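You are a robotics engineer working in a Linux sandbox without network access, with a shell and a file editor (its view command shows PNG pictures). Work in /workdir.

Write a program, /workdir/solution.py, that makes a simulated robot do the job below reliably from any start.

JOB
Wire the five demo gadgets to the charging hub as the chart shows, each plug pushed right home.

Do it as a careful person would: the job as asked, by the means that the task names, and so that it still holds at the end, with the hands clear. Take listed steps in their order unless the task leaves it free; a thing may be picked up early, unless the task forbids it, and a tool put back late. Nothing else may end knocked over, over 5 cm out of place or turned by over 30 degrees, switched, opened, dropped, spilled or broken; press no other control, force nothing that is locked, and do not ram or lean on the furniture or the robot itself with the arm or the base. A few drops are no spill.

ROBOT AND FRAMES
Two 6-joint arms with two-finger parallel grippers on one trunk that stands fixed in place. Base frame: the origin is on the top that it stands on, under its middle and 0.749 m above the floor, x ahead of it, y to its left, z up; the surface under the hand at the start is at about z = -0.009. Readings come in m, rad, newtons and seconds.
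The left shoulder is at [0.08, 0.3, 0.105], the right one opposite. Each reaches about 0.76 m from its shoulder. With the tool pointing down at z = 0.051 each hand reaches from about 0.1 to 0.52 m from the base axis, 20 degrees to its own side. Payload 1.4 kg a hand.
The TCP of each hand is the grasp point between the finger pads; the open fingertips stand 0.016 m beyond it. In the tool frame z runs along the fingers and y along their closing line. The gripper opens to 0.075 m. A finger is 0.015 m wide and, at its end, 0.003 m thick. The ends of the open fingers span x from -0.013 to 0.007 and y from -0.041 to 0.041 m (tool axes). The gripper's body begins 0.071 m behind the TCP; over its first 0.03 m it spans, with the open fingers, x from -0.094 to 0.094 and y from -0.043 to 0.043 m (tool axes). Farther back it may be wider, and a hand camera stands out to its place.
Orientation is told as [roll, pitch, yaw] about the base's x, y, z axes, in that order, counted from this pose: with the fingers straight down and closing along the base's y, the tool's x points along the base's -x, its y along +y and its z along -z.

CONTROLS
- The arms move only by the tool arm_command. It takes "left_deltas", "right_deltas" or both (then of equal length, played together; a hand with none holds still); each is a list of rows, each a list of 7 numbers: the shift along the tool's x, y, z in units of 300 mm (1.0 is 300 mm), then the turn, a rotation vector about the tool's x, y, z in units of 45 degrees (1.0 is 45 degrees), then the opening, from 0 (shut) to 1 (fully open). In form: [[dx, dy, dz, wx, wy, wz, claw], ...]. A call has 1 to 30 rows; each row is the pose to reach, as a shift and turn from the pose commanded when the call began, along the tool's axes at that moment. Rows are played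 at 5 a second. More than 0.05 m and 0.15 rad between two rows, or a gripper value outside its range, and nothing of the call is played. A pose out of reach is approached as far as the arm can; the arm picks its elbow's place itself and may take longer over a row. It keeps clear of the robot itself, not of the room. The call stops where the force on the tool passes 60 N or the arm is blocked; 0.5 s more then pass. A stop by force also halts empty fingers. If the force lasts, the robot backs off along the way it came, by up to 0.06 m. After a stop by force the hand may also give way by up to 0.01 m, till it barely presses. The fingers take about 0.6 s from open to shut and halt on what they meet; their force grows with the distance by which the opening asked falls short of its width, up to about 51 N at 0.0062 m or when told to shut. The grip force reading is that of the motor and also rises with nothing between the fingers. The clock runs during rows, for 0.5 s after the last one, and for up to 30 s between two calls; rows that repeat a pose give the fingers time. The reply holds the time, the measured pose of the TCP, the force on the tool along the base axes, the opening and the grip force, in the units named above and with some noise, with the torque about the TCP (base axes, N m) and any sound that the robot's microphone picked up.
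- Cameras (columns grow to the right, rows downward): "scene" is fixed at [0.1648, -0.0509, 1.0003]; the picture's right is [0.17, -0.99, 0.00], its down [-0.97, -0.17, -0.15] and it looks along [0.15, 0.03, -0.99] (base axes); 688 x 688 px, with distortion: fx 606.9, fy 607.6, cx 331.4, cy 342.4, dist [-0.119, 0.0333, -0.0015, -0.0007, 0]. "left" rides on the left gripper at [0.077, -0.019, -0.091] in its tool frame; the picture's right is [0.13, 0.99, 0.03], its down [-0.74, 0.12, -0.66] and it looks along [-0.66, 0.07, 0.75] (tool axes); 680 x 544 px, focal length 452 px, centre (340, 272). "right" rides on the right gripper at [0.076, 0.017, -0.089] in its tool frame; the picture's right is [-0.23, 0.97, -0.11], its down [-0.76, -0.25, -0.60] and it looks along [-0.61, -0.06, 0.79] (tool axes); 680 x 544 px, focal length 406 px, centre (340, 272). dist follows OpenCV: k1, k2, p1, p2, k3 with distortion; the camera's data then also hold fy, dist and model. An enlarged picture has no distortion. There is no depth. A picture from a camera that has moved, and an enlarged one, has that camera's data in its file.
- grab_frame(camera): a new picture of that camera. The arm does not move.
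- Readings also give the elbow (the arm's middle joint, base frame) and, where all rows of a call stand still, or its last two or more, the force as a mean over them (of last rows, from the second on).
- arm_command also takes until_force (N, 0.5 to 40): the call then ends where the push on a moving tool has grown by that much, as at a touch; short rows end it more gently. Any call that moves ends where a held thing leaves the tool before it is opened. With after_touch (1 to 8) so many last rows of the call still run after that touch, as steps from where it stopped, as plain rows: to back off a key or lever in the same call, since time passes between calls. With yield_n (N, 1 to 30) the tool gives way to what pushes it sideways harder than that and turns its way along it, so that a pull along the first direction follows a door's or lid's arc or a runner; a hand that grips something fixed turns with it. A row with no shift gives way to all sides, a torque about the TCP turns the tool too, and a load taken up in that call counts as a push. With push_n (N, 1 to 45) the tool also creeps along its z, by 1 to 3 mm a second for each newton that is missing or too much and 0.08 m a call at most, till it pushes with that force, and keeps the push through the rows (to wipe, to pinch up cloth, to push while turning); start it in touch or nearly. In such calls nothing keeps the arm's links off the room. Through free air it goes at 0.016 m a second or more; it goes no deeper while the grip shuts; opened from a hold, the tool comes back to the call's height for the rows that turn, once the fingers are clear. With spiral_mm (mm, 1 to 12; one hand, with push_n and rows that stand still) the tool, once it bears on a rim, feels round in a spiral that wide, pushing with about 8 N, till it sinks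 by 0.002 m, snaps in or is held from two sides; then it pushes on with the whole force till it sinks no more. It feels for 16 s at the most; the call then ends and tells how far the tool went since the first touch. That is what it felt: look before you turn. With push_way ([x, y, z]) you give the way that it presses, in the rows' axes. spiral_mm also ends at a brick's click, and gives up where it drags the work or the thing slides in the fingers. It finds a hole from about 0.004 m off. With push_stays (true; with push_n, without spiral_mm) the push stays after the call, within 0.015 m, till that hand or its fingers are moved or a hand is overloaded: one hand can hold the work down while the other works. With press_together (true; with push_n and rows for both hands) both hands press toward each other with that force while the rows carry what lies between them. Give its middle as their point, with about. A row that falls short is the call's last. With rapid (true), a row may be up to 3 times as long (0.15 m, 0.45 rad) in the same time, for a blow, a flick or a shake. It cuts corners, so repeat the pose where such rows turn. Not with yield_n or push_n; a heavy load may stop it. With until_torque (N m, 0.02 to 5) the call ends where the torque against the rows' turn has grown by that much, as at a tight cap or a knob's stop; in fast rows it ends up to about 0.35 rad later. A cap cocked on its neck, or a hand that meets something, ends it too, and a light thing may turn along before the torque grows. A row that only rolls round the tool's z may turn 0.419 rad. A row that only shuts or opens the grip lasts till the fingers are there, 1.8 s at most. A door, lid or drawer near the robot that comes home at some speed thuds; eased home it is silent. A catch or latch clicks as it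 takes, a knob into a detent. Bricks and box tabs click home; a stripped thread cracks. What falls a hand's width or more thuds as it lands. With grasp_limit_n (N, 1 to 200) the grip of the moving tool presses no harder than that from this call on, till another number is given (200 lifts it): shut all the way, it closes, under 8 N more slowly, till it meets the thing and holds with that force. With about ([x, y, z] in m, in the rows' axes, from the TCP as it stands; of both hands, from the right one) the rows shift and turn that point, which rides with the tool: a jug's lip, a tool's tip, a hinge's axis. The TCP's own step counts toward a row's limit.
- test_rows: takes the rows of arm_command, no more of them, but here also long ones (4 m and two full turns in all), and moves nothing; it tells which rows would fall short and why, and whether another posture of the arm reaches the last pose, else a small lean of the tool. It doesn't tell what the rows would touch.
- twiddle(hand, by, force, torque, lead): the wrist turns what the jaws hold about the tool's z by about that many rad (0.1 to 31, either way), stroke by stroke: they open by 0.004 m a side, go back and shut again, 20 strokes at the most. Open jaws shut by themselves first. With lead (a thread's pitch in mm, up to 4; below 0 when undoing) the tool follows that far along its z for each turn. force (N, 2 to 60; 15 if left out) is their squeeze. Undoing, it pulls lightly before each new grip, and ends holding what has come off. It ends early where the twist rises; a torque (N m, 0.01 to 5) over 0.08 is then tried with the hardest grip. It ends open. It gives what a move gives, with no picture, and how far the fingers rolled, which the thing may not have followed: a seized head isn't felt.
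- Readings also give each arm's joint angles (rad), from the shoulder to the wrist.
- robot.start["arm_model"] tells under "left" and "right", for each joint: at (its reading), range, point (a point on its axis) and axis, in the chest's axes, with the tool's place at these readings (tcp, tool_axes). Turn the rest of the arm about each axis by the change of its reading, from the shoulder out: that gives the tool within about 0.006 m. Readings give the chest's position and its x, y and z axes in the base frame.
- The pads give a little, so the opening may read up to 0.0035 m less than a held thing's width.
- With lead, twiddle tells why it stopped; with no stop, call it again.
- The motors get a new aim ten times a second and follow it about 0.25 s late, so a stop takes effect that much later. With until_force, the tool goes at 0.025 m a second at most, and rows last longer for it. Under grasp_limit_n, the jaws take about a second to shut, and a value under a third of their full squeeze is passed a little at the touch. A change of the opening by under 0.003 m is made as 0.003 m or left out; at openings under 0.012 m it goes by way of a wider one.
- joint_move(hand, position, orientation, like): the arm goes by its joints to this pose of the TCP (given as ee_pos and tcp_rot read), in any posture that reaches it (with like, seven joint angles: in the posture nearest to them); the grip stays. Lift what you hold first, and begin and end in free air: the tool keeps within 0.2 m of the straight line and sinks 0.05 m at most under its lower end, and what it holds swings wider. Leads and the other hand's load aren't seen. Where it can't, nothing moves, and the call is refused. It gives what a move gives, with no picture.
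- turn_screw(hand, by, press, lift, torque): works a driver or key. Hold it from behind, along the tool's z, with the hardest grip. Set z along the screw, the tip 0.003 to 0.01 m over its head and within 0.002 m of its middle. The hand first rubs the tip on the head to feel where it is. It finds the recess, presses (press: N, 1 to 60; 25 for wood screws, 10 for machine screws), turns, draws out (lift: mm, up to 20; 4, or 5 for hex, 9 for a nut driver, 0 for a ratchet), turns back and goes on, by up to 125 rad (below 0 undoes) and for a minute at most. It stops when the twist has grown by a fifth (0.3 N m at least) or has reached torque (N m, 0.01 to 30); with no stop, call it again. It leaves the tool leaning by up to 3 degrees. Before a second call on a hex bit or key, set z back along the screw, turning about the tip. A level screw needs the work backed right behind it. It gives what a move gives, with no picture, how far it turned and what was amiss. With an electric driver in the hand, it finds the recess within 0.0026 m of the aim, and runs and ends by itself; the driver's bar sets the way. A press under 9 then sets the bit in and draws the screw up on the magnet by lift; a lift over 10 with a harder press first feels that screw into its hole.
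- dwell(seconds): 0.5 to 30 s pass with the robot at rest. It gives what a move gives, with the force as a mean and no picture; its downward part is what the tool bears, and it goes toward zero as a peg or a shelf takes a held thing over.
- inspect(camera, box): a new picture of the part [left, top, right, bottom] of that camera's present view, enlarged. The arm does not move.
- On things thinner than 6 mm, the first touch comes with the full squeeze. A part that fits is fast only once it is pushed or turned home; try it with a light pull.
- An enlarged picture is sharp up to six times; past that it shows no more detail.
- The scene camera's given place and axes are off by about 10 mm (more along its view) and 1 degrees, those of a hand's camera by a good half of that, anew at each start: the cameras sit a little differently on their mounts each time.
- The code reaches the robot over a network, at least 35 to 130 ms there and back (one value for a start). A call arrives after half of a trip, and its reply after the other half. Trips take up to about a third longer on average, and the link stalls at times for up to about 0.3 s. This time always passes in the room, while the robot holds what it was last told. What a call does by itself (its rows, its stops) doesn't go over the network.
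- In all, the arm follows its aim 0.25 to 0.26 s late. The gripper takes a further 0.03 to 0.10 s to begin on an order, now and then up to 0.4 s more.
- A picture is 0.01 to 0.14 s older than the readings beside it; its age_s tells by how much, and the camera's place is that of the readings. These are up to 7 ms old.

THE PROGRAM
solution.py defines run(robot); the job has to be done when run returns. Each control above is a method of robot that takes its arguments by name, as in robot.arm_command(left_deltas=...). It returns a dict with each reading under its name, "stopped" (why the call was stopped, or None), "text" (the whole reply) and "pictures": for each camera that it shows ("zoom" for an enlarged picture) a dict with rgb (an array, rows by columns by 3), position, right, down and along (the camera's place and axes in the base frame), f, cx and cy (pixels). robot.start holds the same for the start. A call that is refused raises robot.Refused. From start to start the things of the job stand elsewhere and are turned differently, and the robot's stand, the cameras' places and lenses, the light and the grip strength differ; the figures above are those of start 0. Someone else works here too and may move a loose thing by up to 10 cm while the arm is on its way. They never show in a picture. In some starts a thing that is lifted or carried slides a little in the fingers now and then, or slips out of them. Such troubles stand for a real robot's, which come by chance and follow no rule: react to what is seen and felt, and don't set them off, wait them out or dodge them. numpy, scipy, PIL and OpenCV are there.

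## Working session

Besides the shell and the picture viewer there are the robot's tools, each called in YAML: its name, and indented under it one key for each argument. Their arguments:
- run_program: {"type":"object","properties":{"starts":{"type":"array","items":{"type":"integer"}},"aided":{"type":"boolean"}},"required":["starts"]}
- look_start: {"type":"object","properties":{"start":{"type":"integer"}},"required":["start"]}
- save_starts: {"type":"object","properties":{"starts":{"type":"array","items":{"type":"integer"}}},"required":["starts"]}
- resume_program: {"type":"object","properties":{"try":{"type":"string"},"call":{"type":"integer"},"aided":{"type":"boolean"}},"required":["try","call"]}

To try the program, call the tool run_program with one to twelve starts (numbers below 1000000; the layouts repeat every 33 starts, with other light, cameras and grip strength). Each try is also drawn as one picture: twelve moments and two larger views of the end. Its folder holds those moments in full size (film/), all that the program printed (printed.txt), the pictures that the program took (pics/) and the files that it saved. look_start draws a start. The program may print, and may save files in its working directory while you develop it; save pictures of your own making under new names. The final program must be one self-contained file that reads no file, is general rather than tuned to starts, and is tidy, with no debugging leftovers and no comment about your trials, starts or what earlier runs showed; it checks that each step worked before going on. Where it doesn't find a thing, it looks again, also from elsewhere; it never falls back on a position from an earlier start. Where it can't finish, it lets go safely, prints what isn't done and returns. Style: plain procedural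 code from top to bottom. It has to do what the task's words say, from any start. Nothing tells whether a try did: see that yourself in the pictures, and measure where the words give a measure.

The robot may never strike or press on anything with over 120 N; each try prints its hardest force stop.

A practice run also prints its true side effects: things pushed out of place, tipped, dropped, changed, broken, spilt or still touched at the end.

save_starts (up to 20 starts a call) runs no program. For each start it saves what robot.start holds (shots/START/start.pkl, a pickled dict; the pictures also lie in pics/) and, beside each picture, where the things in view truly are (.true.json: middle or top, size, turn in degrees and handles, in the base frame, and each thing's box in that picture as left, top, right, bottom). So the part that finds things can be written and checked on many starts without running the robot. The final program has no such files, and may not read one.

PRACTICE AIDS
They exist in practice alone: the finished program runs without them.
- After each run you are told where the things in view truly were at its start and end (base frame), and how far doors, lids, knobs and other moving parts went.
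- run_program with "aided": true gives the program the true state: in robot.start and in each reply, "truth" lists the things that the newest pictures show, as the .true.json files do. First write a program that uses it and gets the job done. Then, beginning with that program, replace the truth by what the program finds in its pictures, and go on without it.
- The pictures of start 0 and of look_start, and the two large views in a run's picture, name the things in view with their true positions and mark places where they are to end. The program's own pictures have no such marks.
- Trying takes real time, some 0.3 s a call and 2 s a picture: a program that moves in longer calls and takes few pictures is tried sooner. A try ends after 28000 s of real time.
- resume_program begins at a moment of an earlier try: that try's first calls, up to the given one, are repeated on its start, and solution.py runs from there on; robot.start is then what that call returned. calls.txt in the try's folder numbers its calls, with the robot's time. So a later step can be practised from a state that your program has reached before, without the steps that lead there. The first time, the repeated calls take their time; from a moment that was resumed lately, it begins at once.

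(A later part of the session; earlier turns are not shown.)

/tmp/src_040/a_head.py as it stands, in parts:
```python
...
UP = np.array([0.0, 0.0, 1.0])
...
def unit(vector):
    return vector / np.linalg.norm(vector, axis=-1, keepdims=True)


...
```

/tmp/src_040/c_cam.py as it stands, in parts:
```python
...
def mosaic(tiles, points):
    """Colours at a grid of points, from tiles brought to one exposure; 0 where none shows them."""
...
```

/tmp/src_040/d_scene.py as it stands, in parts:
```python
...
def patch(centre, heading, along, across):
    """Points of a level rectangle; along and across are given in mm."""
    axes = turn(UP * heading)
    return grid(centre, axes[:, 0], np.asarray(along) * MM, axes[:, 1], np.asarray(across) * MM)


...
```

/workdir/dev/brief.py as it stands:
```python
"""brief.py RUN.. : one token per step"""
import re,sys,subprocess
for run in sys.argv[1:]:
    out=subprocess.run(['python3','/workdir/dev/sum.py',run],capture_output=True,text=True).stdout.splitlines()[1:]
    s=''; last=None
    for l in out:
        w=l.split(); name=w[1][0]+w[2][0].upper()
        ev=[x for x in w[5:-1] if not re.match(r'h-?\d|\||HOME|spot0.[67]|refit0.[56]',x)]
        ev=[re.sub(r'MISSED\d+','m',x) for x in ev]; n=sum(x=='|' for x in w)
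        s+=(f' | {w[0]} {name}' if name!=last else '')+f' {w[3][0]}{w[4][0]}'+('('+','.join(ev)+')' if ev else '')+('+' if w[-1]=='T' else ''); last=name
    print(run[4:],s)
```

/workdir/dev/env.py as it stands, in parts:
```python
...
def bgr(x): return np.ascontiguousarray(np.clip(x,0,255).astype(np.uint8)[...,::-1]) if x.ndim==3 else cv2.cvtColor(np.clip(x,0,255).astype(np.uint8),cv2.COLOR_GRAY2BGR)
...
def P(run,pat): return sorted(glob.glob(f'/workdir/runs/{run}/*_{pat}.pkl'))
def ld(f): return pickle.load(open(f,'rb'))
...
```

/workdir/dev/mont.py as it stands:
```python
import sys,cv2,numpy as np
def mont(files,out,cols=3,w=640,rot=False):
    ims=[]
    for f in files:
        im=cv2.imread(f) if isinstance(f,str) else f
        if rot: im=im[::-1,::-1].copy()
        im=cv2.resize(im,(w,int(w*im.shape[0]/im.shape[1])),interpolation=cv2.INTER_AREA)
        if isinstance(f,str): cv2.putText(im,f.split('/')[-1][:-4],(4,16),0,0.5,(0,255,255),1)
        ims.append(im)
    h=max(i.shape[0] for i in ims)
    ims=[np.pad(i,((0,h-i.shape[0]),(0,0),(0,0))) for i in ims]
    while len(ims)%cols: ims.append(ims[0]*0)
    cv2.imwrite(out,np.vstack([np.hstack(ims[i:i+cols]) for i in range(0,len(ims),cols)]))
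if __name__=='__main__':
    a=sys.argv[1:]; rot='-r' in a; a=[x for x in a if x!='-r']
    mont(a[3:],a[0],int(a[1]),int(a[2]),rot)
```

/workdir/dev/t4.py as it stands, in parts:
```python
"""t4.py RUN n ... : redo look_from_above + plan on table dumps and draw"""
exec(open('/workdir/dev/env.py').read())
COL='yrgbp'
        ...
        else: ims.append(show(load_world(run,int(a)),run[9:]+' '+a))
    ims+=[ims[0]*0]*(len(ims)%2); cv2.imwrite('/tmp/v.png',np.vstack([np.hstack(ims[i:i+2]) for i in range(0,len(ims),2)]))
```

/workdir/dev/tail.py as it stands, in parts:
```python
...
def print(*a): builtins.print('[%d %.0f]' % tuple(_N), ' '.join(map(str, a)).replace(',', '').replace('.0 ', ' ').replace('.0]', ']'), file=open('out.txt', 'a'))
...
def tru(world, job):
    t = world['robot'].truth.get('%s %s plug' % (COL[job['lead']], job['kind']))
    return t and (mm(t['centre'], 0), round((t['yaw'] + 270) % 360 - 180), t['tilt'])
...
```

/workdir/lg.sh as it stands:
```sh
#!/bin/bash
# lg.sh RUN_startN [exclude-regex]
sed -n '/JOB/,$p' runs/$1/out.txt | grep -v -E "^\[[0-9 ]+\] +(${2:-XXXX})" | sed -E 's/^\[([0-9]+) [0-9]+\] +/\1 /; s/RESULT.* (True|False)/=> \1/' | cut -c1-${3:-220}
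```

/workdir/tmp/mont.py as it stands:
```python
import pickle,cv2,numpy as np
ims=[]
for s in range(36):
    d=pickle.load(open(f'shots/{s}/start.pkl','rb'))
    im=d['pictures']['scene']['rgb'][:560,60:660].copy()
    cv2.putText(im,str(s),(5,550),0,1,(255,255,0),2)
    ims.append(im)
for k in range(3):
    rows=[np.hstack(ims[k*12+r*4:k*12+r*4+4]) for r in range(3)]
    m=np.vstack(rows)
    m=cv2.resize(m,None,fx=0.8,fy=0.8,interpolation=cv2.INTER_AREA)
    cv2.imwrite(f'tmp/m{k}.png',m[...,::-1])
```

run_program:
  starts: [57,65,38,35,61,33,51,58,47,60,44,50]
  aided: true

```text
start 57: the program ran to its end; ended at 1350 s after 1211 calls; force stops 0; side effects: none; picture: runs/040_start57/film.png
truly, at the start (base frame, m): yellow lead middle [0.217, 0.052, -0.007]; yellow large plug middle [0.269, 0.207, -0.005], turned -20.0 degrees; yellow round plug middle [0.207, -0.106, -0.004], turned 171.0 degrees; red lead middle [0.12, 0.012, -0.007]; red large plug middle [0.193, 0.148, -0.005], turned -45.0 degrees; red small plug middle [0.172, -0.121, -0.005], turned -132.0 degrees; green lead middle [0.345, -0.004, -0.006]; green large plug middle [0.427, 0.145, -0.005], turned -28.0 degrees; green round plug middle [0.268, -0.157, -0.003], turned 153.0 degrees; blue lead middle [0.292, -0.105, -0.006]; blue large plug middle [0.366, 0.048, -0.002], turned -24.0 degrees; blue small plug middle [0.213, -0.256, -0.005], turned 153.0 degrees; purple lead middle [0.361, 0.054, -0.006]; purple large plug middle [0.374, 0.224, -0.005], turned -5.0 degrees; purple small plug middle [0.345, -0.116, -0.005], turned 172.0 degrees; camera module middle [0.309, -0.436, 0.005], turned -102.0 degrees
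truly, at the end (base frame, m): yellow lead middle [0.343, 0.061, 0.015]; yellow large plug middle [0.383, 0.066, 0.009], turned -103.0 degrees; yellow round plug middle [0.447, 0.076, 0.057], turned -102.0 degrees; red lead middle [0.35, 0.135, 0.029]; red large plug middle [0.375, 0.026, 0.009], turned -102.0 degrees; red small plug middle [0.466, 0.178, 0.058], turned -101.0 degrees; green lead middle [0.326, -0.076, 0.03]; green large plug middle [0.367, -0.014, 0.009], turned -101.0 degrees; green round plug middle [0.405, -0.128, 0.057], turned -102.0 degrees; blue lead middle [0.342, -0.058, 0.038]; blue large plug middle [0.359, -0.054, 0.009], turned -101.0 degrees; blue small plug middle [0.424, -0.025, 0.057], turned -104.0 degrees; purple lead middle [0.283, -0.155, 0.019]; purple large plug middle [0.35, -0.093, 0.01], turned -103.0 degrees; purple small plug middle [0.382, -0.23, 0.057], turned -102.0 degrees; chassis middle [0.147, -0.545, 0.002], turned -105.0 degrees

start 65: the program ran to its end; ended at 1487 s after 1258 calls; force stops 0; side effects: none; picture: runs/040_start65/film.png
truly, at the start (base frame, m): yellow lead middle [0.275, 0.215, -0.007]; yellow large plug middle [0.218, 0.37, -0.006], turned 36.0 degrees; yellow round plug middle [0.295, 0.043, -0.004], turned -173.0 degrees; red lead middle [0.238, 0.113, -0.007]; red large plug middle [0.219, 0.281, -0.006], turned 3.0 degrees; red small plug middle [0.262, -0.054, -0.006], turned -170.0 degrees; green lead middle [0.286, 0.052, -0.007]; green large plug middle [0.254, 0.22, -0.006], turned 11.0 degrees; green round plug middle [0.318, -0.119, -0.004], turned -169.0 degrees; blue lead middle [0.235, -0.034, -0.008]; blue large plug middle [0.18, 0.127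, -0.006], turned 19.0 degrees; blue small plug middle [0.29, -0.196, -0.006], turned -161.0 degrees; purple lead middle [0.098, 0.068, -0.008]; purple large plug middle [0.161, 0.223, -0.006], turned -11.0 degrees; purple small plug middle [0.09, -0.09, -0.006], turned -157.0 degrees; camera module middle [0.426, -0.289, 0.004], turned -77.0 degrees
truly, at the end (base frame, m): yellow lead middle [0.267, 0.165, 0.015]; yellow large plug middle [0.278, 0.199, 0.009], turned -80.0 degrees; yellow round plug middle [0.33, 0.232, 0.057], turned -38.0 degrees; red lead middle [0.217, 0.24, 0.03]; red large plug middle [0.288, 0.158, 0.009], turned -78.0 degrees; red small plug middle [0.307, 0.334, 0.055], turned -78.0 degrees; green lead middle [0.262, 0.037, 0.013]; green large plug middle [0.298, 0.118, 0.009], turned -77.0 degrees; green round plug middle [0.378, 0.03, 0.057], turned -76.0 degrees; blue lead middle [0.258, 0.062, 0.029]; blue large plug middle [0.308, 0.078, 0.009], turned -77.0 degrees; blue small plug middle [0.356, 0.131, 0.056], turned -75.0 degrees; purple lead middle [0.283, -0.049, 0.019]; purple large plug middle [0.317, 0.037, 0.009], turned -76.0 degrees; purple small plug middle [0.404, -0.072, 0.056], turned -75.0 degrees; chassis middle [0.343, -0.452, 0.001], turned -83.0 degrees

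start 38: the program ran to its end; ended at 1314 s after 1174 calls; force stops 0; side effects: none; picture: runs/040_start38/film.png
truly, at the start (base frame, m): yellow lead middle [0.269, -0.057, 0.004]; yellow large plug middle [0.216, 0.081, 0.004], turned 28.0 degrees; yellow round plug middle [0.31, -0.219, 0.003], turned -170.0 degrees; red lead middle [0.163, -0.19, 0.001]; red large plug middle [0.135, -0.035, 0.002], turned -13.0 degrees; red small plug middle [0.255, -0.312, 0.004], turned -126.0 degrees; green lead middle [0.269, -0.13, 0.001]; green large plug middle [0.171, 0.0, 0.002], turned 55.0 degrees; green round plug middle [0.312, -0.294, 0.003], turned -172.0 degrees; blue lead middle [0.244, -0.131, 0.003]; blue large plug middle [0.209, 0.018, 0.002], turned 25.0 degrees; blue small plug middle [0.164, -0.251, 0.002], turned 113.0 degrees; purple lead middle [0.251, -0.084, 0.002]; purple large plug middle [0.306, 0.058, 0.004], turned -55.0 degrees; purple small plug middle [0.226, -0.251, 0.002], turned 173.0 degrees; camera module middle [0.329, -0.499, 0.012], turned -92.0 degrees
truly, at the end (base frame, m): yellow lead middle [0.285, -0.009, 0.03]; yellow large plug middle [0.314, 0.009, 0.016], turned -90.0 degrees; yellow round plug middle [0.372, 0.029, 0.065], turned -135.0 degrees; red lead middle [0.275, 0.068, 0.037]; red large plug middle [0.312, -0.031, 0.016], turned -93.0 degrees; red small plug middle [0.376, 0.133, 0.063], turned -91.0 degrees; green lead middle [0.269, -0.119, 0.02]; green large plug middle [0.311, -0.073, 0.017], turned -93.0 degrees; green round plug middle [0.367, -0.179, 0.064], turned -91.0 degrees; blue lead middle [0.267, -0.08, 0.022]; blue large plug middle [0.31, -0.113, 0.016],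 turned -96.0 degrees; blue small plug middle [0.37, -0.075, 0.064], turned -91.0 degrees; purple lead middle [0.258, -0.232, 0.021]; purple large plug middle [0.309, -0.155, 0.016], turned -92.0 degrees; purple small plug middle [0.365, -0.283, 0.063], turned -90.0 degrees; front cover middle [0.205, -0.51, 0.007], turned -114.0 degrees

start 35: the program ran to its end; ended at 1001 s after 831 calls; force stops 0; side effects: none; picture: runs/040_start35/film.png
truly, at the start (base frame, m): yellow lead middle [0.327, -0.045, -0.004]; yellow large plug middle [0.368, 0.108, -0.003], turned 6.0 degrees; yellow round plug middle [0.221, -0.171, -0.002], turned 144.0 degrees; red lead middle [0.151, -0.094, -0.005]; red large plug middle [0.139, 0.07, -0.003], turned 20.0 degrees; red small plug middle [0.175, -0.249, -0.003], turned -135.0 degrees; green lead middle [0.317, -0.117, -0.003]; green large plug middle [0.338, 0.027, -0.003], turned 6.0 degrees; green round plug middle [0.278, -0.276, -0.002], turned 165.0 degrees; blue lead middle [0.348, -0.199, -0.005]; blue large plug middle [0.271, -0.052, -0.003], turned 31.0 degrees; blue small plug middle [0.371, -0.364, -0.003], turned 176.0 degrees; purple lead middle [0.192, -0.018, -0.003]; purple large plug middle [0.292, 0.113, -0.003], turned -46.0 degrees; purple small plug middle [0.17, -0.175, -0.003], turned -167.0 degrees; wiring chart middle [0.62, -0.149, 0.206], turned -97.0 degrees
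truly, at the end (base frame, m): yellow lead middle [0.372, -0.052, 0.032]; yellow large plug middle [0.378, -0.043, 0.011], turned -96.0 degrees; yellow round plug middle [0.441, -0.026, 0.059], turned -97.0 degrees; red lead middle [0.337, 0.005, 0.031]; red large plug middle [0.374, -0.083, 0.011], turned -97.0 degrees; red small plug middle [0.448, 0.077, 0.059], turned -95.0 degrees; green lead middle [0.316, -0.18, 0.015]; green large plug middle [0.369, -0.125, 0.011], turned -94.0 degrees; green round plug middle [0.422, -0.234, 0.058], turned -51.0 degrees; blue lead middle [0.32, -0.158, 0.017]; blue large plug middle [0.366, -0.165, 0.011], turned -96.0 degrees; blue small plug middle [0.429, -0.13, 0.058], turned -94.0 degrees; purple lead middle [0.302, -0.279, 0.022]; purple large plug middle [0.363, -0.206, 0.012], turned -96.0 degrees; purple small plug middle [0.409, -0.337, 0.058], turned -94.0 degrees; front cover middle [0.26, -0.56, 0.002], turned -96.0 degrees

start 61: the program ran to its end; ended at 797 s after 681 calls; force stops 0; side effects: none; picture: runs/040_start61/film.png
truly, at the start (base frame, m): yellow lead middle [0.395, 0.171, -0.002]; yellow large plug middle [0.393, 0.321, -0.003], turned 48.0 degrees; yellow round plug middle [0.383, 0.002, -0.001], turned -179.0 degrees; red lead middle [0.12, 0.048, -0.005]; red large plug middle [0.203, 0.189, -0.004], turned -49.0 degrees; red small plug middle [0.127, -0.109, -0.004], turned -153.0 degrees; green lead middle [0.368, -0.07, -0.005]; green large plug middle [0.368, 0.102, -0.004], turned 0.0 degrees; green round plug middle [0.359, -0.242, -0.002], turned 175.0 degrees; blue lead middle [0.346, 0.085, -0.004]; blue large plug middle [0.409, 0.243, -0.004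], turned -18.0 degrees; blue small plug middle [0.322, -0.078, -0.004], turned -171.0 degrees; purple lead middle [0.377, 0.014, -0.002]; purple large plug middle [0.423, 0.172, -0.004], turned -11.0 degrees; purple small plug middle [0.394, -0.129, -0.003], turned -141.0 degrees; camera module middle [0.35, -0.369, 0.007], turned -101.0 degrees
truly, at the end (base frame, m): yellow lead middle [0.363, 0.166, 0.029]; yellow large plug middle [0.415, 0.14, 0.012], turned -101.0 degrees; yellow round plug middle [0.479, 0.145, 0.059], turned -101.0 degrees; red lead middle [0.383, 0.207, 0.024]; red large plug middle [0.407, 0.097, 0.012], turned -101.0 degrees; red small plug middle [0.498, 0.247, 0.059], turned -100.0 degrees; green lead middle [0.338, -0.008, 0.013]; green large plug middle [0.399, 0.055, 0.012], turned -101.0 degrees; green round plug middle [0.44, -0.06, 0.058], turned -100.0 degrees; blue lead middle [0.34, 0.019, 0.034]; blue large plug middle [0.391, 0.012, 0.012], turned -102.0 degrees; blue small plug middle [0.458, 0.043, 0.058], turned -99.0 degrees; purple lead middle [0.319, -0.098, 0.02]; purple large plug middle [0.383, -0.03, 0.011], turned -101.0 degrees; purple small plug middle [0.419, -0.161, 0.058], turned -100.0 degrees; chassis middle [0.197, -0.479, 0.003], turned -72.0 degrees

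start 33: the program ran to its end; ended at 798 s after 705 calls; force stops 0; side effects: none; picture: runs/040_start33/film.png
truly, at the start (base frame, m): yellow lead middle [0.34, 0.022, -0.004]; yellow large plug middle [0.337, 0.183, -0.004], turned 32.0 degrees; yellow round plug middle [0.332, -0.147, -0.003], turned -176.0 degrees; red lead middle [0.161, 0.012, -0.007]; red large plug middle [0.108, 0.156, -0.005], turned 49.0 degrees; red small plug middle [0.189, -0.146, -0.005], turned -149.0 degrees; green lead middle [0.374, -0.079, -0.007]; green large plug middle [0.354, 0.091, -0.005], turned 7.0 degrees; green round plug middle [0.394, -0.25, -0.003], turned -173.0 degrees; blue lead middle [0.279, -0.004, -0.006]; blue large plug middle [0.289, 0.164, -0.005], turned -4.0 degrees; blue small plug middle [0.317, -0.163, -0.005], turned -152.0 degrees; purple lead middle [0.265, 0.083, -0.007]; purple large plug middle [0.327, 0.238, -0.005], turned -16.0 degrees; purple small plug middle [0.198, -0.071, -0.005], turned 159.0 degrees; camera module middle [0.477, -0.416, 0.006], turned -80.0 degrees
truly, at the end (base frame, m): yellow lead middle [0.306, 0.06, 0.023]; yellow large plug middle [0.357, 0.078, 0.01], turned -81.0 degrees; yellow round plug middle [0.411, 0.109, 0.057], turned -79.0 degrees; red lead middle [0.302, 0.131, 0.02]; red large plug middle [0.364, 0.037, 0.01], turned -80.0 degrees; red small plug middle [0.392, 0.212, 0.057], turned -79.0 degrees; green lead middle [0.332, -0.077, 0.012]; green large plug middle [0.371, -0.003, 0.009], turned -80.0 degrees; green round plug middle [0.448, -0.095, 0.057], turned -79.0 degrees; blue lead middle [0.34, -0.063, 0.017]; blue large plug middle [0.379, -0.043,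 0.009], turned -80.0 degrees; blue small plug middle [0.429, 0.007, 0.057], turned -79.0 degrees; purple lead middle [0.366, -0.166, 0.011]; purple large plug middle [0.385, -0.084, 0.01], turned 101.0 degrees; purple small plug middle [0.467, -0.197, 0.057], turned -80.0 degrees; front cover middle [0.349, -0.452, 0.001], turned -104.0 degrees

start 51: the program ran to its end; ended at 783 s after 661 calls; force stops 0; side effects: none; picture: runs/040_start51/film.png
truly, at the start (base frame, m): yellow lead middle [0.316, 0.07, 0.002]; yellow large plug middle [0.286, 0.239, 0.004], turned 11.0 degrees; yellow round plug middle [0.334, -0.101, 0.005], turned -180.0 degrees; red lead middle [0.166, 0.024, 0.002]; red large plug middle [0.127, 0.189, 0.004], turned 18.0 degrees; red small plug middle [0.153, -0.142, 0.004], turned 162.0 degrees; green lead middle [0.311, -0.097, 0.004]; green large plug middle [0.364, 0.063, 0.004], turned -4.0 degrees; green round plug middle [0.284, -0.253, 0.005], turned -147.0 degrees; blue lead middle [0.365, -0.156, 0.002]; blue large plug middle [0.347, 0.015, 0.004], turned 2.0 degrees; blue small plug middle [0.392, -0.324, 0.004], turned -170.0 degrees; purple lead middle [0.205, 0.085, 0.002]; purple large plug middle [0.25, 0.245, 0.004], turned -23.0 degrees; purple small plug middle [0.249, -0.065, 0.004], turned -140.0 degrees; camera module middle [0.365, -0.43, 0.015], turned -93.0 degrees
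truly, at the end (base frame, m): yellow lead middle [0.324, 0.06, 0.02]; yellow large plug middle [0.359, 0.084, 0.019], turned -93.0 degrees; yellow round plug middle [0.424, 0.097, 0.066], turned -93.0 degrees; red lead middle [0.315, 0.143, 0.038]; red large plug middle [0.357, 0.041, 0.02], turned -93.0 degrees; red small plug middle [0.427, 0.201, 0.067], turned -93.0 degrees; green lead middle [0.303, -0.057, 0.023]; green large plug middle [0.355, -0.003, 0.02], turned -94.0 degrees; green round plug middle [0.414, -0.11, 0.065], turned -94.0 degrees; blue lead middle [0.307, -0.051, 0.026]; blue large plug middle [0.352, -0.046, 0.02], turned -95.0 degrees; blue small plug middle [0.416, -0.007, 0.065], turned -91.0 degrees; purple lead middle [0.295, -0.163, 0.027]; purple large plug middle [0.35, -0.091, 0.02], turned -92.0 degrees; purple small plug middle [0.406, -0.214, 0.066], turned -92.0 degrees; chassis middle [0.222, -0.536, 0.011], turned -91.0 degrees

start 58: the program ran to its end; ended at 876 s after 775 calls; force stops 0; side effects: none; picture: runs/040_start58/film.png
truly, at the start (base frame, m): yellow lead middle [0.335, 0.101, -0.004]; yellow large plug middle [0.385, 0.264, -0.003], turned -17.0 degrees; yellow round plug middle [0.285, -0.065, -0.001], turned 163.0 degrees; red lead middle [0.179, 0.085, -0.005]; red large plug middle [0.12, 0.242, -0.003], turned 17.0 degrees; red small plug middle [0.187, -0.08, -0.003], turned 163.0 degrees; green lead middle [0.353, 0.035, -0.002]; green large plug middle [0.34, 0.202, -0.002], turned 10.0 degrees; green round plug middle [0.357, -0.12, 0.0], turned -130.0 degrees; blue lead middle [0.241, 0.049, -0.005]; blue large plug middle [0.246, 0.219, -0.003], turned -2.0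 degrees; blue small plug middle [0.236, -0.119, -0.003], turned 167.0 degrees; purple lead middle [0.36, 0.138, 0.003]; purple large plug middle [0.354, 0.307, -0.003], turned -3.0 degrees; purple small plug middle [0.39, -0.025, 0.032], turned -162.0 degrees; front cover middle [0.164, -0.387, 0.003], turned -106.0 degrees
truly, at the end (base frame, m): yellow lead middle [0.357, 0.095, 0.014]; yellow large plug middle [0.4, 0.109, 0.011], turned -105.0 degrees; yellow round plug middle [0.461, 0.116, 0.06], turned -104.0 degrees; red lead middle [0.367, 0.176, 0.03]; red large plug middle [0.39, 0.069, 0.012], turned -105.0 degrees; red small plug middle [0.488, 0.217, 0.058], turned -104.0 degrees; green lead middle [0.335, -0.024, 0.012]; green large plug middle [0.38, 0.03, 0.012], turned -107.0 degrees; green round plug middle [0.41, -0.086, 0.061], turned -104.0 degrees; blue lead middle [0.319, 0.003, 0.023]; blue large plug middle [0.37, -0.009, 0.011], turned -107.0 degrees; blue small plug middle [0.436, 0.014, 0.058], turned -100.0 degrees; purple lead middle [0.29, -0.111, 0.017]; purple large plug middle [0.36, -0.049, 0.011], turned -105.0 degrees; purple small plug middle [0.385, -0.187, 0.059], turned -103.0 degrees; chassis middle [0.157, -0.496, 0.004], turned -88.0 degrees

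start 47: the program ran to its end; ended at 738 s after 651 calls; force stops 0; side effects: none; picture: runs/040_start47/film.png
truly, at the start (base frame, m): yellow lead middle [0.298, 0.156, -0.004]; yellow large plug middle [0.243, 0.317, -0.002], turned 19.0 degrees; yellow round plug middle [0.353, -0.009, 0.0], turned -161.0 degrees; red lead middle [0.103, -0.004, -0.004]; red large plug middle [0.076, 0.153, -0.002], turned -12.0 degrees; red small plug middle [0.219, -0.097, -0.002], turned -95.0 degrees; green lead middle [0.329, -0.061, -0.003]; green large plug middle [0.315, 0.108, 0.004], turned 0.0 degrees; green round plug middle [0.367, -0.231, 0.0], turned -166.0 degrees; blue lead middle [0.282, 0.002, -0.003]; blue large plug middle [0.349, 0.145, -0.002], turned -47.0 degrees; blue small plug middle [0.318, -0.152, -0.002], turned -148.0 degrees; purple lead middle [0.194, 0.116, -0.004]; purple large plug middle [0.139, 0.275, -0.002], turned 25.0 degrees; purple small plug middle [0.222, -0.052, -0.002], turned -169.0 degrees; front cover middle [0.385, -0.428, 0.003], turned -63.0 degrees
truly, at the end (base frame, m): yellow lead middle [0.311, 0.07, 0.015]; yellow large plug middle [0.345, 0.101, 0.012], turned -78.0 degrees; yellow round plug middle [0.397, 0.135, 0.061], turned -77.0 degrees; red lead middle [0.289, 0.154, 0.025]; red large plug middle [0.354, 0.061, 0.012], turned -78.0 degrees; red small plug middle [0.375, 0.237, 0.06], turned -77.0 degrees; green lead middle [0.325, -0.057, 0.018]; green large plug middle [0.363, 0.021, 0.012], turned -78.0 degrees; green round plug middle [0.442, -0.068, 0.061], turned -76.0 degrees; blue lead middle [0.321, -0.031, 0.031]; blue large plug middle [0.372, -0.019, 0.013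], turned -78.0 degrees; blue small plug middle [0.421, 0.033, 0.06], turned -76.0 degrees; purple lead middle [0.346, -0.145, 0.024]; purple large plug middle [0.382, -0.059, 0.013], turned -77.0 degrees; purple small plug middle [0.467, -0.169, 0.06], turned -77.0 degrees; front cover middle [0.385, -0.428, 0.003], turned -63.0 degrees

start 60: the program ran to its end; ended at 1135 s after 983 calls; force stops 0; side effects: none; picture: runs/040_start60/film.png
truly, at the start (base frame, m): yellow lead middle [0.29, -0.038, -0.003]; yellow large plug middle [0.287, 0.132, -0.003], turned -3.0 degrees; yellow round plug middle [0.299, -0.209, -0.001], turned 179.0 degrees; red lead middle [0.1, -0.016, -0.004]; red large plug middle [0.077, 0.151, -0.003], turned -3.0 degrees; red small plug middle [0.147, -0.176, -0.002], turned 178.0 degrees; green lead middle [0.188, 0.012, -0.004]; green large plug middle [0.148, 0.175, -0.003], turned 15.0 degrees; green round plug middle [0.181, -0.156, -0.001], turned 168.0 degrees; blue lead middle [0.279, -0.12, -0.003]; blue large plug middle [0.278, 0.049, -0.001], turned 10.0 degrees; blue small plug middle [0.268, -0.29, -0.002], turned 178.0 degrees; purple lead middle [0.251, 0.15, -0.004]; purple large plug middle [0.278, 0.314, -0.003], turned -20.0 degrees; purple small plug middle [0.256, -0.012, -0.002], turned 164.0 degrees; wiring chart middle [0.549, 0.078, 0.207], turned -92.0 degrees
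truly, at the end (base frame, m): yellow lead middle [0.268, 0.072, 0.022]; yellow large plug middle [0.298, 0.098, 0.012], turned -91.0 degrees; yellow round plug middle [0.36, 0.119, 0.059], turned -92.0 degrees; red lead middle [0.252, 0.14, 0.05]; red large plug middle [0.297, 0.058, 0.012], turned -94.0 degrees; red small plug middle [0.359, 0.223, 0.06], turned -91.0 degrees; green lead middle [0.246, -0.055, 0.016]; green large plug middle [0.296, 0.016, 0.012], turned -94.0 degrees; green round plug middle [0.357, -0.089, 0.059], turned -91.0 degrees; blue lead middle [0.246, -0.032, 0.028]; blue large plug middle [0.296, -0.025, 0.012], turned -92.0 degrees; blue small plug middle [0.356, 0.014, 0.059], turned -89.0 degrees; purple lead middle [0.244, -0.15, 0.021]; purple large plug middle [0.295, -0.067, 0.012], turned -90.0 degrees; purple small plug middle [0.353, -0.193, 0.059], turned -91.0 degrees; chassis middle [0.195, -0.551, 0.004], turned -86.0 degrees

start 44: the program ran to its end; ended at 850 s after 662 calls; force stops 0; side effects: none; picture: runs/040_start44/film.png
truly, at the start (base frame, m): yellow lead middle [0.397, 0.089, 0.002]; yellow large plug middle [0.386, 0.259, 0.004], turned 8.0 degrees; yellow round plug middle [0.379, -0.081, 0.005], turned 168.0 degrees; red lead middle [0.19, 0.023, 0.002]; red large plug middle [0.169, 0.186, 0.004], turned 33.0 degrees; red small plug middle [0.183, -0.145, 0.004], turned -171.0 degrees; green lead middle [0.289, -0.091, 0.002]; green large plug middle [0.314, 0.074, 0.004], turned -26.0 degrees; green round plug middle [0.297, -0.263, 0.005], turned 178.0 degrees; blue lead middle [0.378, 0.028, 0.003]; blue large plug middle [0.463, 0.174, 0.004], turned -38.0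 degrees; blue small plug middle [0.343, -0.133, 0.004], turned -177.0 degrees; purple lead middle [0.218, 0.023, 0.003]; purple large plug middle [0.269, 0.167, 0.004], turned -54.0 degrees; purple small plug middle [0.255, -0.137, 0.004], turned -169.0 degrees; camera module middle [0.349, -0.434, 0.014], turned -99.0 degrees
truly, at the end (base frame, m): yellow lead middle [0.344, 0.069, 0.032]; yellow large plug middle [0.397, 0.076, 0.019], turned -101.0 degrees; yellow round plug middle [0.461, 0.084, 0.065], turned -98.0 degrees; red lead middle [0.361, 0.141, 0.03]; red large plug middle [0.391, 0.033, 0.019], turned -99.0 degrees; red small plug middle [0.476, 0.187, 0.066], turned -99.0 degrees; green lead middle [0.323, -0.073, 0.024]; green large plug middle [0.384, -0.009, 0.019], turned -99.0 degrees; green round plug middle [0.429, -0.122, 0.066], turned -98.0 degrees; blue lead middle [0.325, -0.044, 0.042]; blue large plug middle [0.377, -0.051, 0.019], turned -101.0 degrees; blue small plug middle [0.443, -0.019, 0.066], turned -97.0 degrees; purple lead middle [0.307, -0.164, 0.03]; purple large plug middle [0.371, -0.094, 0.019], turned -98.0 degrees; purple small plug middle [0.411, -0.224, 0.065], turned -98.0 degrees; chassis middle [0.201, -0.534, 0.01], turned -112.0 degrees

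start 50: the program ran to its end; ended at 678 s after 567 calls; force stops 0; side effects: none; picture: runs/040_start50/film.png
truly, at the start (base frame, m): yellow lead middle [0.261, 0.014, 0.002]; yellow large plug middle [0.341, 0.166, 0.002], turned -27.0 degrees; yellow round plug middle [0.175, -0.133, 0.004], turned 148.0 degrees; red lead middle [0.141, 0.057, 0.0]; red large plug middle [0.206, 0.195, 0.002], turned -46.0 degrees; red small plug middle [0.186, -0.082, 0.002], turned -166.0 degrees; green lead middle [0.297, -0.14, 0.0]; green large plug middle [0.33, 0.029, 0.002], turned -12.0 degrees; green round plug middle [0.26, -0.306, 0.003], turned 165.0 degrees; blue lead middle [0.226, -0.054, 0.002]; blue large plug middle [0.256, 0.109, 0.002], turned -21.0 degrees; blue small plug middle [0.264, -0.212, 0.002], turned -165.0 degrees; purple lead middle [0.294, 0.027, 0.001]; purple large plug middle [0.27, 0.173, 0.002], turned 60.0 degrees; purple small plug middle [0.349, -0.115, 0.003], turned -159.0 degrees; camera module middle [0.316, -0.458, 0.012], turned -101.0 degrees
truly, at the end (base frame, m): yellow lead middle [0.342, 0.028, 0.023]; yellow large plug middle [0.38, 0.049, 0.017], turned -100.0 degrees; yellow round plug middle [0.447, 0.056, 0.063], turned -101.0 degrees; red lead middle [0.345, 0.086, 0.06]; red large plug middle [0.37, 0.008, 0.018], turned -101.0 degrees; red small plug middle [0.462, 0.158, 0.065], turned -98.0 degrees; green lead middle [0.305, -0.098, 0.022]; green large plug middle [0.365, -0.035, 0.018], turned -101.0 degrees; green round plug middle [0.408, -0.149, 0.063], turned -99.0 degrees; blue lead middle [0.308, -0.074, 0.034]; blue large plug middle [0.356, -0.076, 0.017], turned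 -104.0 degrees; blue small plug middle [0.424, -0.046, 0.064], turned -99.0 degrees; purple lead middle [0.288, -0.18, 0.024]; purple large plug middle [0.349, -0.119, 0.018], turned -101.0 degrees; purple small plug middle [0.386, -0.251, 0.064], turned -100.0 degrees; front cover middle [0.222, -0.46, 0.008], turned -87.0 degrees
```

```bash
cd /workdir; python3 dev/brief.py $(ls runs | grep ^040) ; grep -h -E "Broke|Traceback|pop|SEAT|handed" runs/040_*/out.txt | cut -c1-100 | tr '\n' ';'; ls runs/040_start50 | grep -v pkl; cat > dev/t17.py <<'E'
exec(open('/workdir/dev/env.py').read())
COL=['yellow','red','green','blue','purple']
for run in sys.argv[1:]:
    ws=[ld(f) for f in P(run,'table')]; rig=ws[0]['rig']; out=[]
    T=ws[-1]['truth']; ends={}
    for j in ws[-1]['jobs']:
        k=ws[-1]['jobs'].index(j) if 0 else [x['name'] for x in ws[-1]['jobs']].index(j['name'])
        name='%s %s plug'%(COL[j['lead']],j['kind'])
        ends[name]=[np.array(w['truth'][name]['centre']) for w in ws if w['jobs'][k]['done']]
    a,b=ends['red small plug'][0],ends['purple small plug'][0]; v=unit((a-b)*[1,1,0]); u=np.cross(v,UP)
    print(run[4:],*['%s%s %s'%(n[0],n.split()[1][0].upper(),'/'.join('%.1f'%x for x in ((np.array(e)-a)@u*1000)[[0,-1]])) for n,e in sorted(ends.items(),key=lambda x:x[0].split()[1])])
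E
python3 dev/t17.py $(ls runs | grep ^040)
```

```text
start33  | 83 yL sl | 116 gL dr pr+ | 186 pL sl | 218 gR sr pr+ | 296 yR tl | 322 yL pl+ | 360 yR pl+ | 399 bL pr(nosock)+ | 444 bS pr+ | 488 pS sr pr+ | 561 pL pr+ | 597 rL sl pr(noclose)+ | 670 rS pl+
start35  | 81 bS sr | 111 gL pr+ | 153 yL sl | 184 gR pr(STOPPED)+ | 226 yL pr(m)+ | 279 yR sr pl(nosock,nosock)+ | 361 bL pr+ | 402 bS sr pr(m)+ | 497 pS sr pr+ | 570 pL pr(nosock)+ | 614 rL pr(noclose,m)+ | 681 rS tr tr tr sr pl+
start38  | 91 yR tr(STOPPED) sr | 153 gR sr | 185 bL pr+ | 224 gL pr+ | 267 bS tr tr pl+ | 361 gR sl pr+ | 432 yL pr+ | 491 yR sr sr | 568 rL sr sr sl pr+ | 722 rS sr pl sr pl pl sl sr pl+ | 912 yR pl(noclose)+ | 967 pS sr | 1006 pL tr | 1032 pS pr+ | 1078 pL tr sr pr+
start44  | 85 bL dl pl+ | 157 yR dl sl | 221 gL pr+ | 262 bS pl(noclose)+ | 307 yL sl pl+ | 378 yR pl(noclose)+ | 422 gR pr+ | 470 pS sl pr+ | 541 pL pr+ | 579 rL pr(noclose)+ | 623 rS pl(noclose)+
start47  | 88 bL tl | 115 gL pr+ | 159 yR sr | 192 bL pr+ | 232 bS pr+ | 274 gR pr+ | 314 yL sl pl+ | 384 yR pl(noclose)+ | 427 pS sl pr+ | 499 pL pr+ | 543 rL dr pr(nosock,nosock)+ | 613 rS pl+
start50  | 83 gL pr+ | 126 bL pr(nosock)+ | 168 bS pl+ | 209 gR pr+ | 249 yL pr+ | 291 yR pl(noclose)+ | 338 pS tl sl pr+ | 438 pL pr+ | 476 rL pl(STOPPED)+ | 519 rS pl(nosock,noclose)+
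start51  | 85 gL tr | 110 bL pr+ | 152 yR sl | 184 gL pl+ | 219 bS pr+ | 255 yL pr+ | 290 yR pl+ | 342 gR sl pr(noclose)+ | 411 pS tl sl pr+ | 508 pL pr+ | 559 rL tr pr(nosock,nosock)+ | 625 rS pl+
start57  | 86 gL sl(gap-7.9) | 114 pL sl | 147 pS sl | 177 gL pr+ | 216 pS pr+ | 252 pL pr+ | 292 bL pr+ | 343 bS sr pl+ | 426 gR sl sl pr(nosock) pr(poor,STOPPED) sl pr(poor,TIGHT,poor,TIGHT,poor,nosock,poor,nosock,TIGHT,poor) pr(refit0.36,poor,poor,poor,nosock,poor,nosock,poor) pr sl sr sl pr+ | 984 yL pr(m)+ | 1048 yR pl(noclose)+ | 1089 rL pr(nosock,nosock,nosock,m,nosock,nosock,nosock,nosock)+ | 1175 rS pl+
start58  | 85 gR sl | 119 gL pr+ | 162 bL pr+ | 205 bS pl(noclose)+ | 244 gR pl(noclose)+ | 289 yL pl(spot0.54/0.36)+ | 325 yR pl(noclose)+ | 367 pS dl sl pr+ | 465 pL pr+ | 531 rL dr | 568 rS tl | 601 rL tl tl sl pl(spot0.56/0.46)+ | 738 rS pl(noclose)+
start60  | 82 yR sr(STOPPED) | 121 bL pr+ | 169 yL tr tr pl+ | 262 yR pl+ | 312 gL tl pr+ | 377 bS pr+ | 421 gR sl(STOPPED) pl+ | 506 pS tl tl sl sr sl | 674 rL dl(gap0.0) pr+ | 757 rS tr pl(gap0.0)+ | 839 pS sr sl pr+ | 946 pL pr(noclose)+
start61  | 83 yR sl | 116 gL pr+ | 164 pL tr tl | 223 gR pl+ | 267 bL tl | 296 bS sl | 328 bL pr+ | 367 bS pl+ | 412 yL pl+ | 448 yR pl(noclose)+ | 492 pS sr pr+ | 565 pL pr(noclose)+ | 605 rL pl+ | 643 rS pl+
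start65  | 81 yL sl | 139 yR sl | 169 gL pr+ | 211 gR pl(noclose)+ | 261 rL sl | 298 yL sl pl+ | 369 yR pl(noclose)+ | 411 rL pr(nosock,nosock,noclose,m,nosock,nosock,noclose)+ | 490 rS pl(TIGHT,STOPPED,STOPPED,TIGHT,TIGHT,TIGHT) pl(TIGHT,STOPPED,STOPPED,TIGHT,TIGHT,TIGHT,TIGHT) pl(TIGHT,STOPPED,STOPPED,TIGHT,TIGHT,TIGHT,TIGHT,TIGHT) pl(TIGHT,STOPPED,STOPPED,TIGHT,TIGHT,TIGHT,TIGHT,TIGHT) pl(TIGHT,STOPPED,STOPPED,TIGHT,TIGHT,TIGHT) pl(TIGHT,STOPPED,STOPPED,TIGHT,TIGHT,TIGHT) pl(TIGHT,STOPPED,STOPPED,TIGHT,TIGHT,TIGHT) pl(TIGHT,STOPPED,STOPPED,TIGHT,TIGHT,TIGHT,TIGHT,TIGHT) | 836 bL pr+ | 881 bS pl+ | 920 rS pl(TIGHT,STOPPED,STOPPED,TIGHT,TIGHT,TIGHT,TIGHT,TIGHT) pl(TIGHT,STOPPED,STOPPED,TIGHT,TIGHT,TIGHT) pl(TIGHT,STOPPED,nosock,TIGHT,nosock,noclose)+ | 1060 pS sl sl sr pr+ | 1218 pL pr+
[542 645] SEAT the hub end of lead 5 0.72314495 False;[584 682] SEAT the hub end of lead 5 0.72310805 False;[624 733] SEAT the hub end of lead 5 0.7204152 False;[661 782] SEAT the hub end of lead 5 0.7237902 False;calls.txt
film
film.png
out.txt
pics
printed.txt
solution.py
start33 yL -58.8/-58.6 rL -59.1/-59.1 gL -59.4/-59.4 bL -59.0/-58.8 pL -60.3/-60.3 yR 0.3/0.1 gR -0.3/-0.3 rS 0.0/0.0 bS -0.6/-0.6 pS -0.0/-0.0
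start35 yL -58.4/-58.4 rL -58.6/-58.7 gL -59.8/-59.7 bL -58.9/-58.9 pL -58.1/-58.1 yR 2.8/2.7 gR 3.3/3.3 rS 0.0/0.0 bS 0.5/0.5 pS 0.0/0.0
start38 yL -58.7/-58.7 rL -59.6/-59.6 gL -59.5/-59.5 bL -59.4/-59.4 pL -59.3/-59.3 yR -1.2/-1.2 gR -0.7/-0.7 rS 0.0/0.0 bS -0.5/-0.5 pS -0.0/0.0
start44 yL -60.5/-60.7 rL -60.9/-59.9 gL -60.3/-60.3 bL -60.6/-60.6 pL -59.8/-59.8 yR 1.3/1.3 gR 1.8/1.8 rS 0.0/0.0 bS -0.4/-0.4 pS -0.0/-0.0
start47 yL -59.3/-59.3 rL -59.4/-59.4 gL -58.7/-59.4 bL -59.5/-59.5 pL -58.6/-58.6 yR -1.1/-1.1 gR -2.1/-2.1 rS 0.0/0.0 bS -0.2/-0.2 pS -0.0/-0.0
start50 yL -60.7/-60.7 rL -63.0/-63.0 gL -61.1/-60.1 bL -61.3/-61.5 pL -60.5/-60.5 yR 4.1/3.9 gR 3.0/3.0 rS 0.0/0.0 bS -0.1/-0.1 pS -0.0/-0.0
start51 yL -62.0/-62.0 rL -61.8/-61.8 gL -61.6/-61.6 bL -62.4/-62.4 pL -62.1/-62.1 yR 2.3/2.3 gR 2.8/2.7 rS 0.0/0.0 bS -0.5/-0.5 pS -0.0/-0.0
start57 yL -58.7/-58.7 rL -58.5/-58.5 gL -58.2/-58.2 bL -58.0/-58.0 pL -58.8/-59.0 yR 2.0/2.0 gR 2.0/2.0 rS 0.0/0.0 bS -0.0/-0.2 pS -0.0/-0.0
start58 yL -58.6/-58.6 rL -58.4/-58.4 gL -58.2/-58.5 bL -58.3/-58.5 pL -58.3/-58.3 yR -1.2/-1.2 gR -1.0/-0.7 rS 0.0/0.0 bS -0.5/-0.2 pS 0.0/0.0
start60 yL -59.2/-59.2 rL -59.6/-59.6 gL -60.0/-60.0 bL -59.4/-59.4 pL -59.8/-59.8 yR 2.5/2.5 gR 2.5/2.5 rS 0.0/0.0 bS 0.0/0.0 pS -0.0/-0.0
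start61 yL -61.4/-61.4 rL -61.2/-61.2 gL -61.0/-61.2 bL -61.0/-61.0 pL -60.9/-60.9 yR 0.5/0.5 gR 0.5/0.7 rS 0.0/0.0 bS 0.0/-1.0 pS 0.0/-1.0
start65 yL -58.9/-59.6 rL -58.7/-59.5 gL -59.3/-59.1 bL -58.9/-58.7 pL -59.5/-59.5 yR -1.4/-1.4 gR -1.8/-1.8 rS 0.0/0.0 bS -0.4/0.4 pS 0.0/-0.2
```

```bash
cd /workdir && ./lg.sh 040_start50 'ORDER|lean' 260 | awk '$1>=476 && $1<=519'; ./lg.sh 040_start33 'ORDER|lean|lower|refit' 260 | awk '$1>=561 && $1<=596'; python3 dev/t17.py $(for r in runs/03[235]_*; do grep -q "Not plugged\|LIMIT" $r/out.txt || basename $r; done) 2>&1 | sed -E 's/ [-0-9.]+\// /g'
```

```text
476 JOB red large turn 0 ([198 196] 44 16.4 1.69) truth ([206 195 2] 44 90) ('plug in' 'left' 0.68 [0 -29 0] None)
479 spot [5 3 -1] [1 -1 -1] 0.9 0.74
482 refit [-1.5 0.2 2.4] [-0.3 1.1 0.1] 0.9
487 lower [1.4 0.9 14.4] [14.4 9.2 3.3 0.6 -1.1] [0 0.2 -1.1] 3.3
490 held [-5.7 -0.2 -6.6] [-0.1 -29.2 -0.2] 0.44 gap 14.9 0.995
494 held [-5.4 0.3 -6.8] [1.6 -28 1.1] 0.42 gap 14.9 0.996
495 socket [0.3 -0.1 -1.7] 0.99
499 sight [-4.7 5.7 -0.5] [2.6 -2.3 5.2] [0.3 -0.1 1.7] [-0.3 0.8 0.2]
500 close [0 0.9 0.2] 0.66
502 poke [1.1 -1.1 0.6] [1.5 -1.4 1.1]
509 heard: snap
509 STOPPED ['(left hand): the arm was blocked; the commanded pose is now the measur'] [356 10 26]
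510 push home (2 8.3 0.7 2.6) (2 5.5 -0.8 0.6) (19 11 1.9 3.3) (2 6.3 -0.6 0.5) (24 12.1 2 3.0) (2 7.4 -0.3 0.5) (29 5.6 -0.3 0.7) (2 6.4 -0.4 0.6) 
513 => True
519 JOB red small turn 0 ([169 -92] -83 13.3 1.66) truth ([179 -90 2] -82 90) ('plug in' 'left' 0 [0 -43 0] None)
561 JOB purple large turn 1 ([282 7] 118 14.7 1.6) truth ([289 -1 0] -64 85) ('plug in' 'right' 1.32 [0 -36 0] None)
564 spot [4 1 4] [-1 4 1] 0.91 0
576 held [-5.6 -0.4 -5.4] [-4.4 -36.7 2.5] 0.48 gap 14.7 0.95
580 held [-5.5 -0.3 -5.5] [-4.5 -36.7 1.7] 0.46 gap 14.3 0.95
581 socket [-1.1 -2.3 -1] 0.99
583 sight [-0.2 -1.1 3.1] [0.1 -0.9 1.1]
584 close [-0 -0.1 0.5] 0.86
585 poke [0.1 -0 0.2]
586 heard: snap
587 push home (2 9.8 -1.3 2.2) (2 7.6 -0.4 -0.0) 
590 => True
start29 yL -61.0 rL -60.0 gL -61.0 bL -61.0 pL -61.0 yR -0.5 gR -0.5 rS 0.0 bS 0.0 pS 0.0
start31 yL -60.7 rL -59.9 gL -60.0 bL -60.2 pL -60.4 yR -1.5 gR -2.5 rS 0.0 bS 0.0 pS -0.0
start4 yL -58.6 rL -58.7 gL -58.5 bL -58.6 pL -59.0 yR -0.7 gR -0.2 rS 0.0 bS -0.5 pS -0.0
Traceback (most recent call last):
  File "/workdir/dev/t17.py", line 4, in <module>
    ws=[ld(f) for f in P(run,'table')]; rig=ws[0]['rig']; out=[]
                                            ~~^^^
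IndexError: list index out of range
```

```bash
cd /workdir && python3 dev/t17.py $(for r in runs/03[235]_*; do ls $r/*table.pkl >/dev/null 2>&1 && ! grep -q "Not plugged\|LIMIT" $r/out.txt && basename $r; done) 2>&1 | sed -E 's/ [-0-9.]+\// /g'; cat > /tmp/a.py <<'E'
exec(open('/workdir/dev/env.py').read())
ims=[]
for run in ('040_start50','040_start33'):
    w=ld(P(run,'table')[-1]); rig=w['rig']
    area=patch(rig['origin']+UP*0.022,rig['heading'],np.arange(20,-50,-0.2),np.arange(130,-130,-0.2))
    ims.append(bgr(mosaic(w['tiles'],area)))
cv2.imwrite('/tmp/v.png',np.vstack(ims))
E
python3 /tmp/a.py; sed -n 505,514p runs/040_start50/calls.txt
```

```text
start29 yL -61.0 rL -60.0 gL -61.0 bL -61.0 pL -61.0 yR -0.5 gR -0.5 rS 0.0 bS 0.0 pS 0.0
start31 yL -60.7 rL -59.9 gL -60.0 bL -60.2 pL -60.4 yR -1.5 gR -2.5 rS 0.0 bS 0.0 pS -0.0
start4 yL -58.6 rL -58.7 gL -58.5 bL -58.6 pL -59.0 yR -0.7 gR -0.2 rS 0.0 bS -0.5 pS -0.0
start6 yL -59.8 rL -59.4 gL -58.9 bL -58.7 pL -59.1 yR 2.6 gR 2.7 rS 0.0 bS 0.1 pS 0.0
start8 yL -59.3 rL -59.1 gL -59.2 bL -59.0 pL -59.0 yR 3.4 gR 3.9 rS 0.0 bS -0.5 pS 0.0
start1 yL -58.4 rL -58.4 gL -58.3 bL -59.7 pL -58.6 yR -1.4 gR -1.0 rS 0.0 bS 0.4 pS 0.0
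start10 yL -58.1 rL -58.5 gL -58.7 bL -57.9 pL -58.3 yR 4.0 gR 3.9 rS 0.0 bS -0.2 pS 0.8
start12 yL -61.0 rL -59.7 gL -59.4 bL -60.0 pL -59.7 yR 3.5 gR 3.5 rS 0.9 bS 0.9 pS -0.8
start13 yL -59.4 rL -59.2 gL -59.3 bL -59.1 pL -59.7 yR -1.8 gR -1.4 rS 0.0 bS 0.4 pS -1.5
start15 yL -60.3 rL -60.0 gL -59.8 bL -60.7 pL -60.3 yR 3.7 gR 2.5 rS 0.0 bS 1.0 pS 0.0
start16 yL -58.5 rL -58.8 gL -58.9 bL -59.2 pL -58.5 yR 1.7 gR 1.2 rS 0.0 bS -0.5 pS -0.1
start19 yL -60.6 rL -61.0 gL -60.5 bL -61.0 pL -61.4 yR 1.3 gR 1.6 rS 0.0 bS 0.3 pS -0.5
start22 yL -60.0 rL -60.2 gL -60.5 bL -60.0 pL -60.3 yR -2.0 gR -1.0 rS 0.0 bS 0.0 pS 0.0
start23 yL -60.5 rL -60.8 gL -61.0 bL -61.3 pL -62.5 yR 2.0 gR 2.0 rS 0.0 bS -0.0 pS 0.0
start9 yL -61.0 rL -60.2 gL -60.4 bL -60.7 pL -59.9 yR 3.5 gR 3.4 rS 0.0 bS -0.0 pS 0.1
start20 yL -58.5 rL -59.0 gL -59.7 bL -59.1 pL -59.7 yR 1.7 gR 1.2 rS 0.0 bS 0.3 pS 0.0
start26 yL -60.0 rL -59.3 gL -59.6 bL -58.9 pL -60.2 yR 1.3 gR 0.8 rS 0.0 bS -0.4 pS -0.0
start27 yL -59.2 rL -59.6 gL -60.0 bL -59.4 pL -59.8 yR 3.5 gR 2.5 rS 0.0 bS -0.0 pS -0.0
start28 yL -61.4 rL -61.2 gL -61.0 bL -61.0 pL -60.9 yR 0.5 gR 0.7 rS 0.0 bS 0.0 pS 0.0
start3 yL -62.0 rL -61.9 gL -61.8 bL -61.6 pL -61.5 yR 1.8 gR 2.3 rS 0.0 bS 0.5 pS 0.0
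start30 yL -60.8 rL -59.2 gL -58.6 bL -58.9 pL -59.4 yR -0.8 gR -1.2 rS 0.0 bS -1.4 pS 0.0
start7 yL -60.5 rL -60.5 gL -60.6 bL -60.7 pL -60.9 yR -2.0 gR -2.1 rS 0.0 bS -0.1 pS -0.1
505 595.1 s arm_command
506 596.8 s arm_command
507 599.6 s arm_command
508 601.4 s arm_command
509 604.2 s arm_command
510 605.6 s arm_command
511 606.4 s arm_command
512 607.7 s arm_command
513 609.1 s arm_command
514 609.3 s test_rows
```

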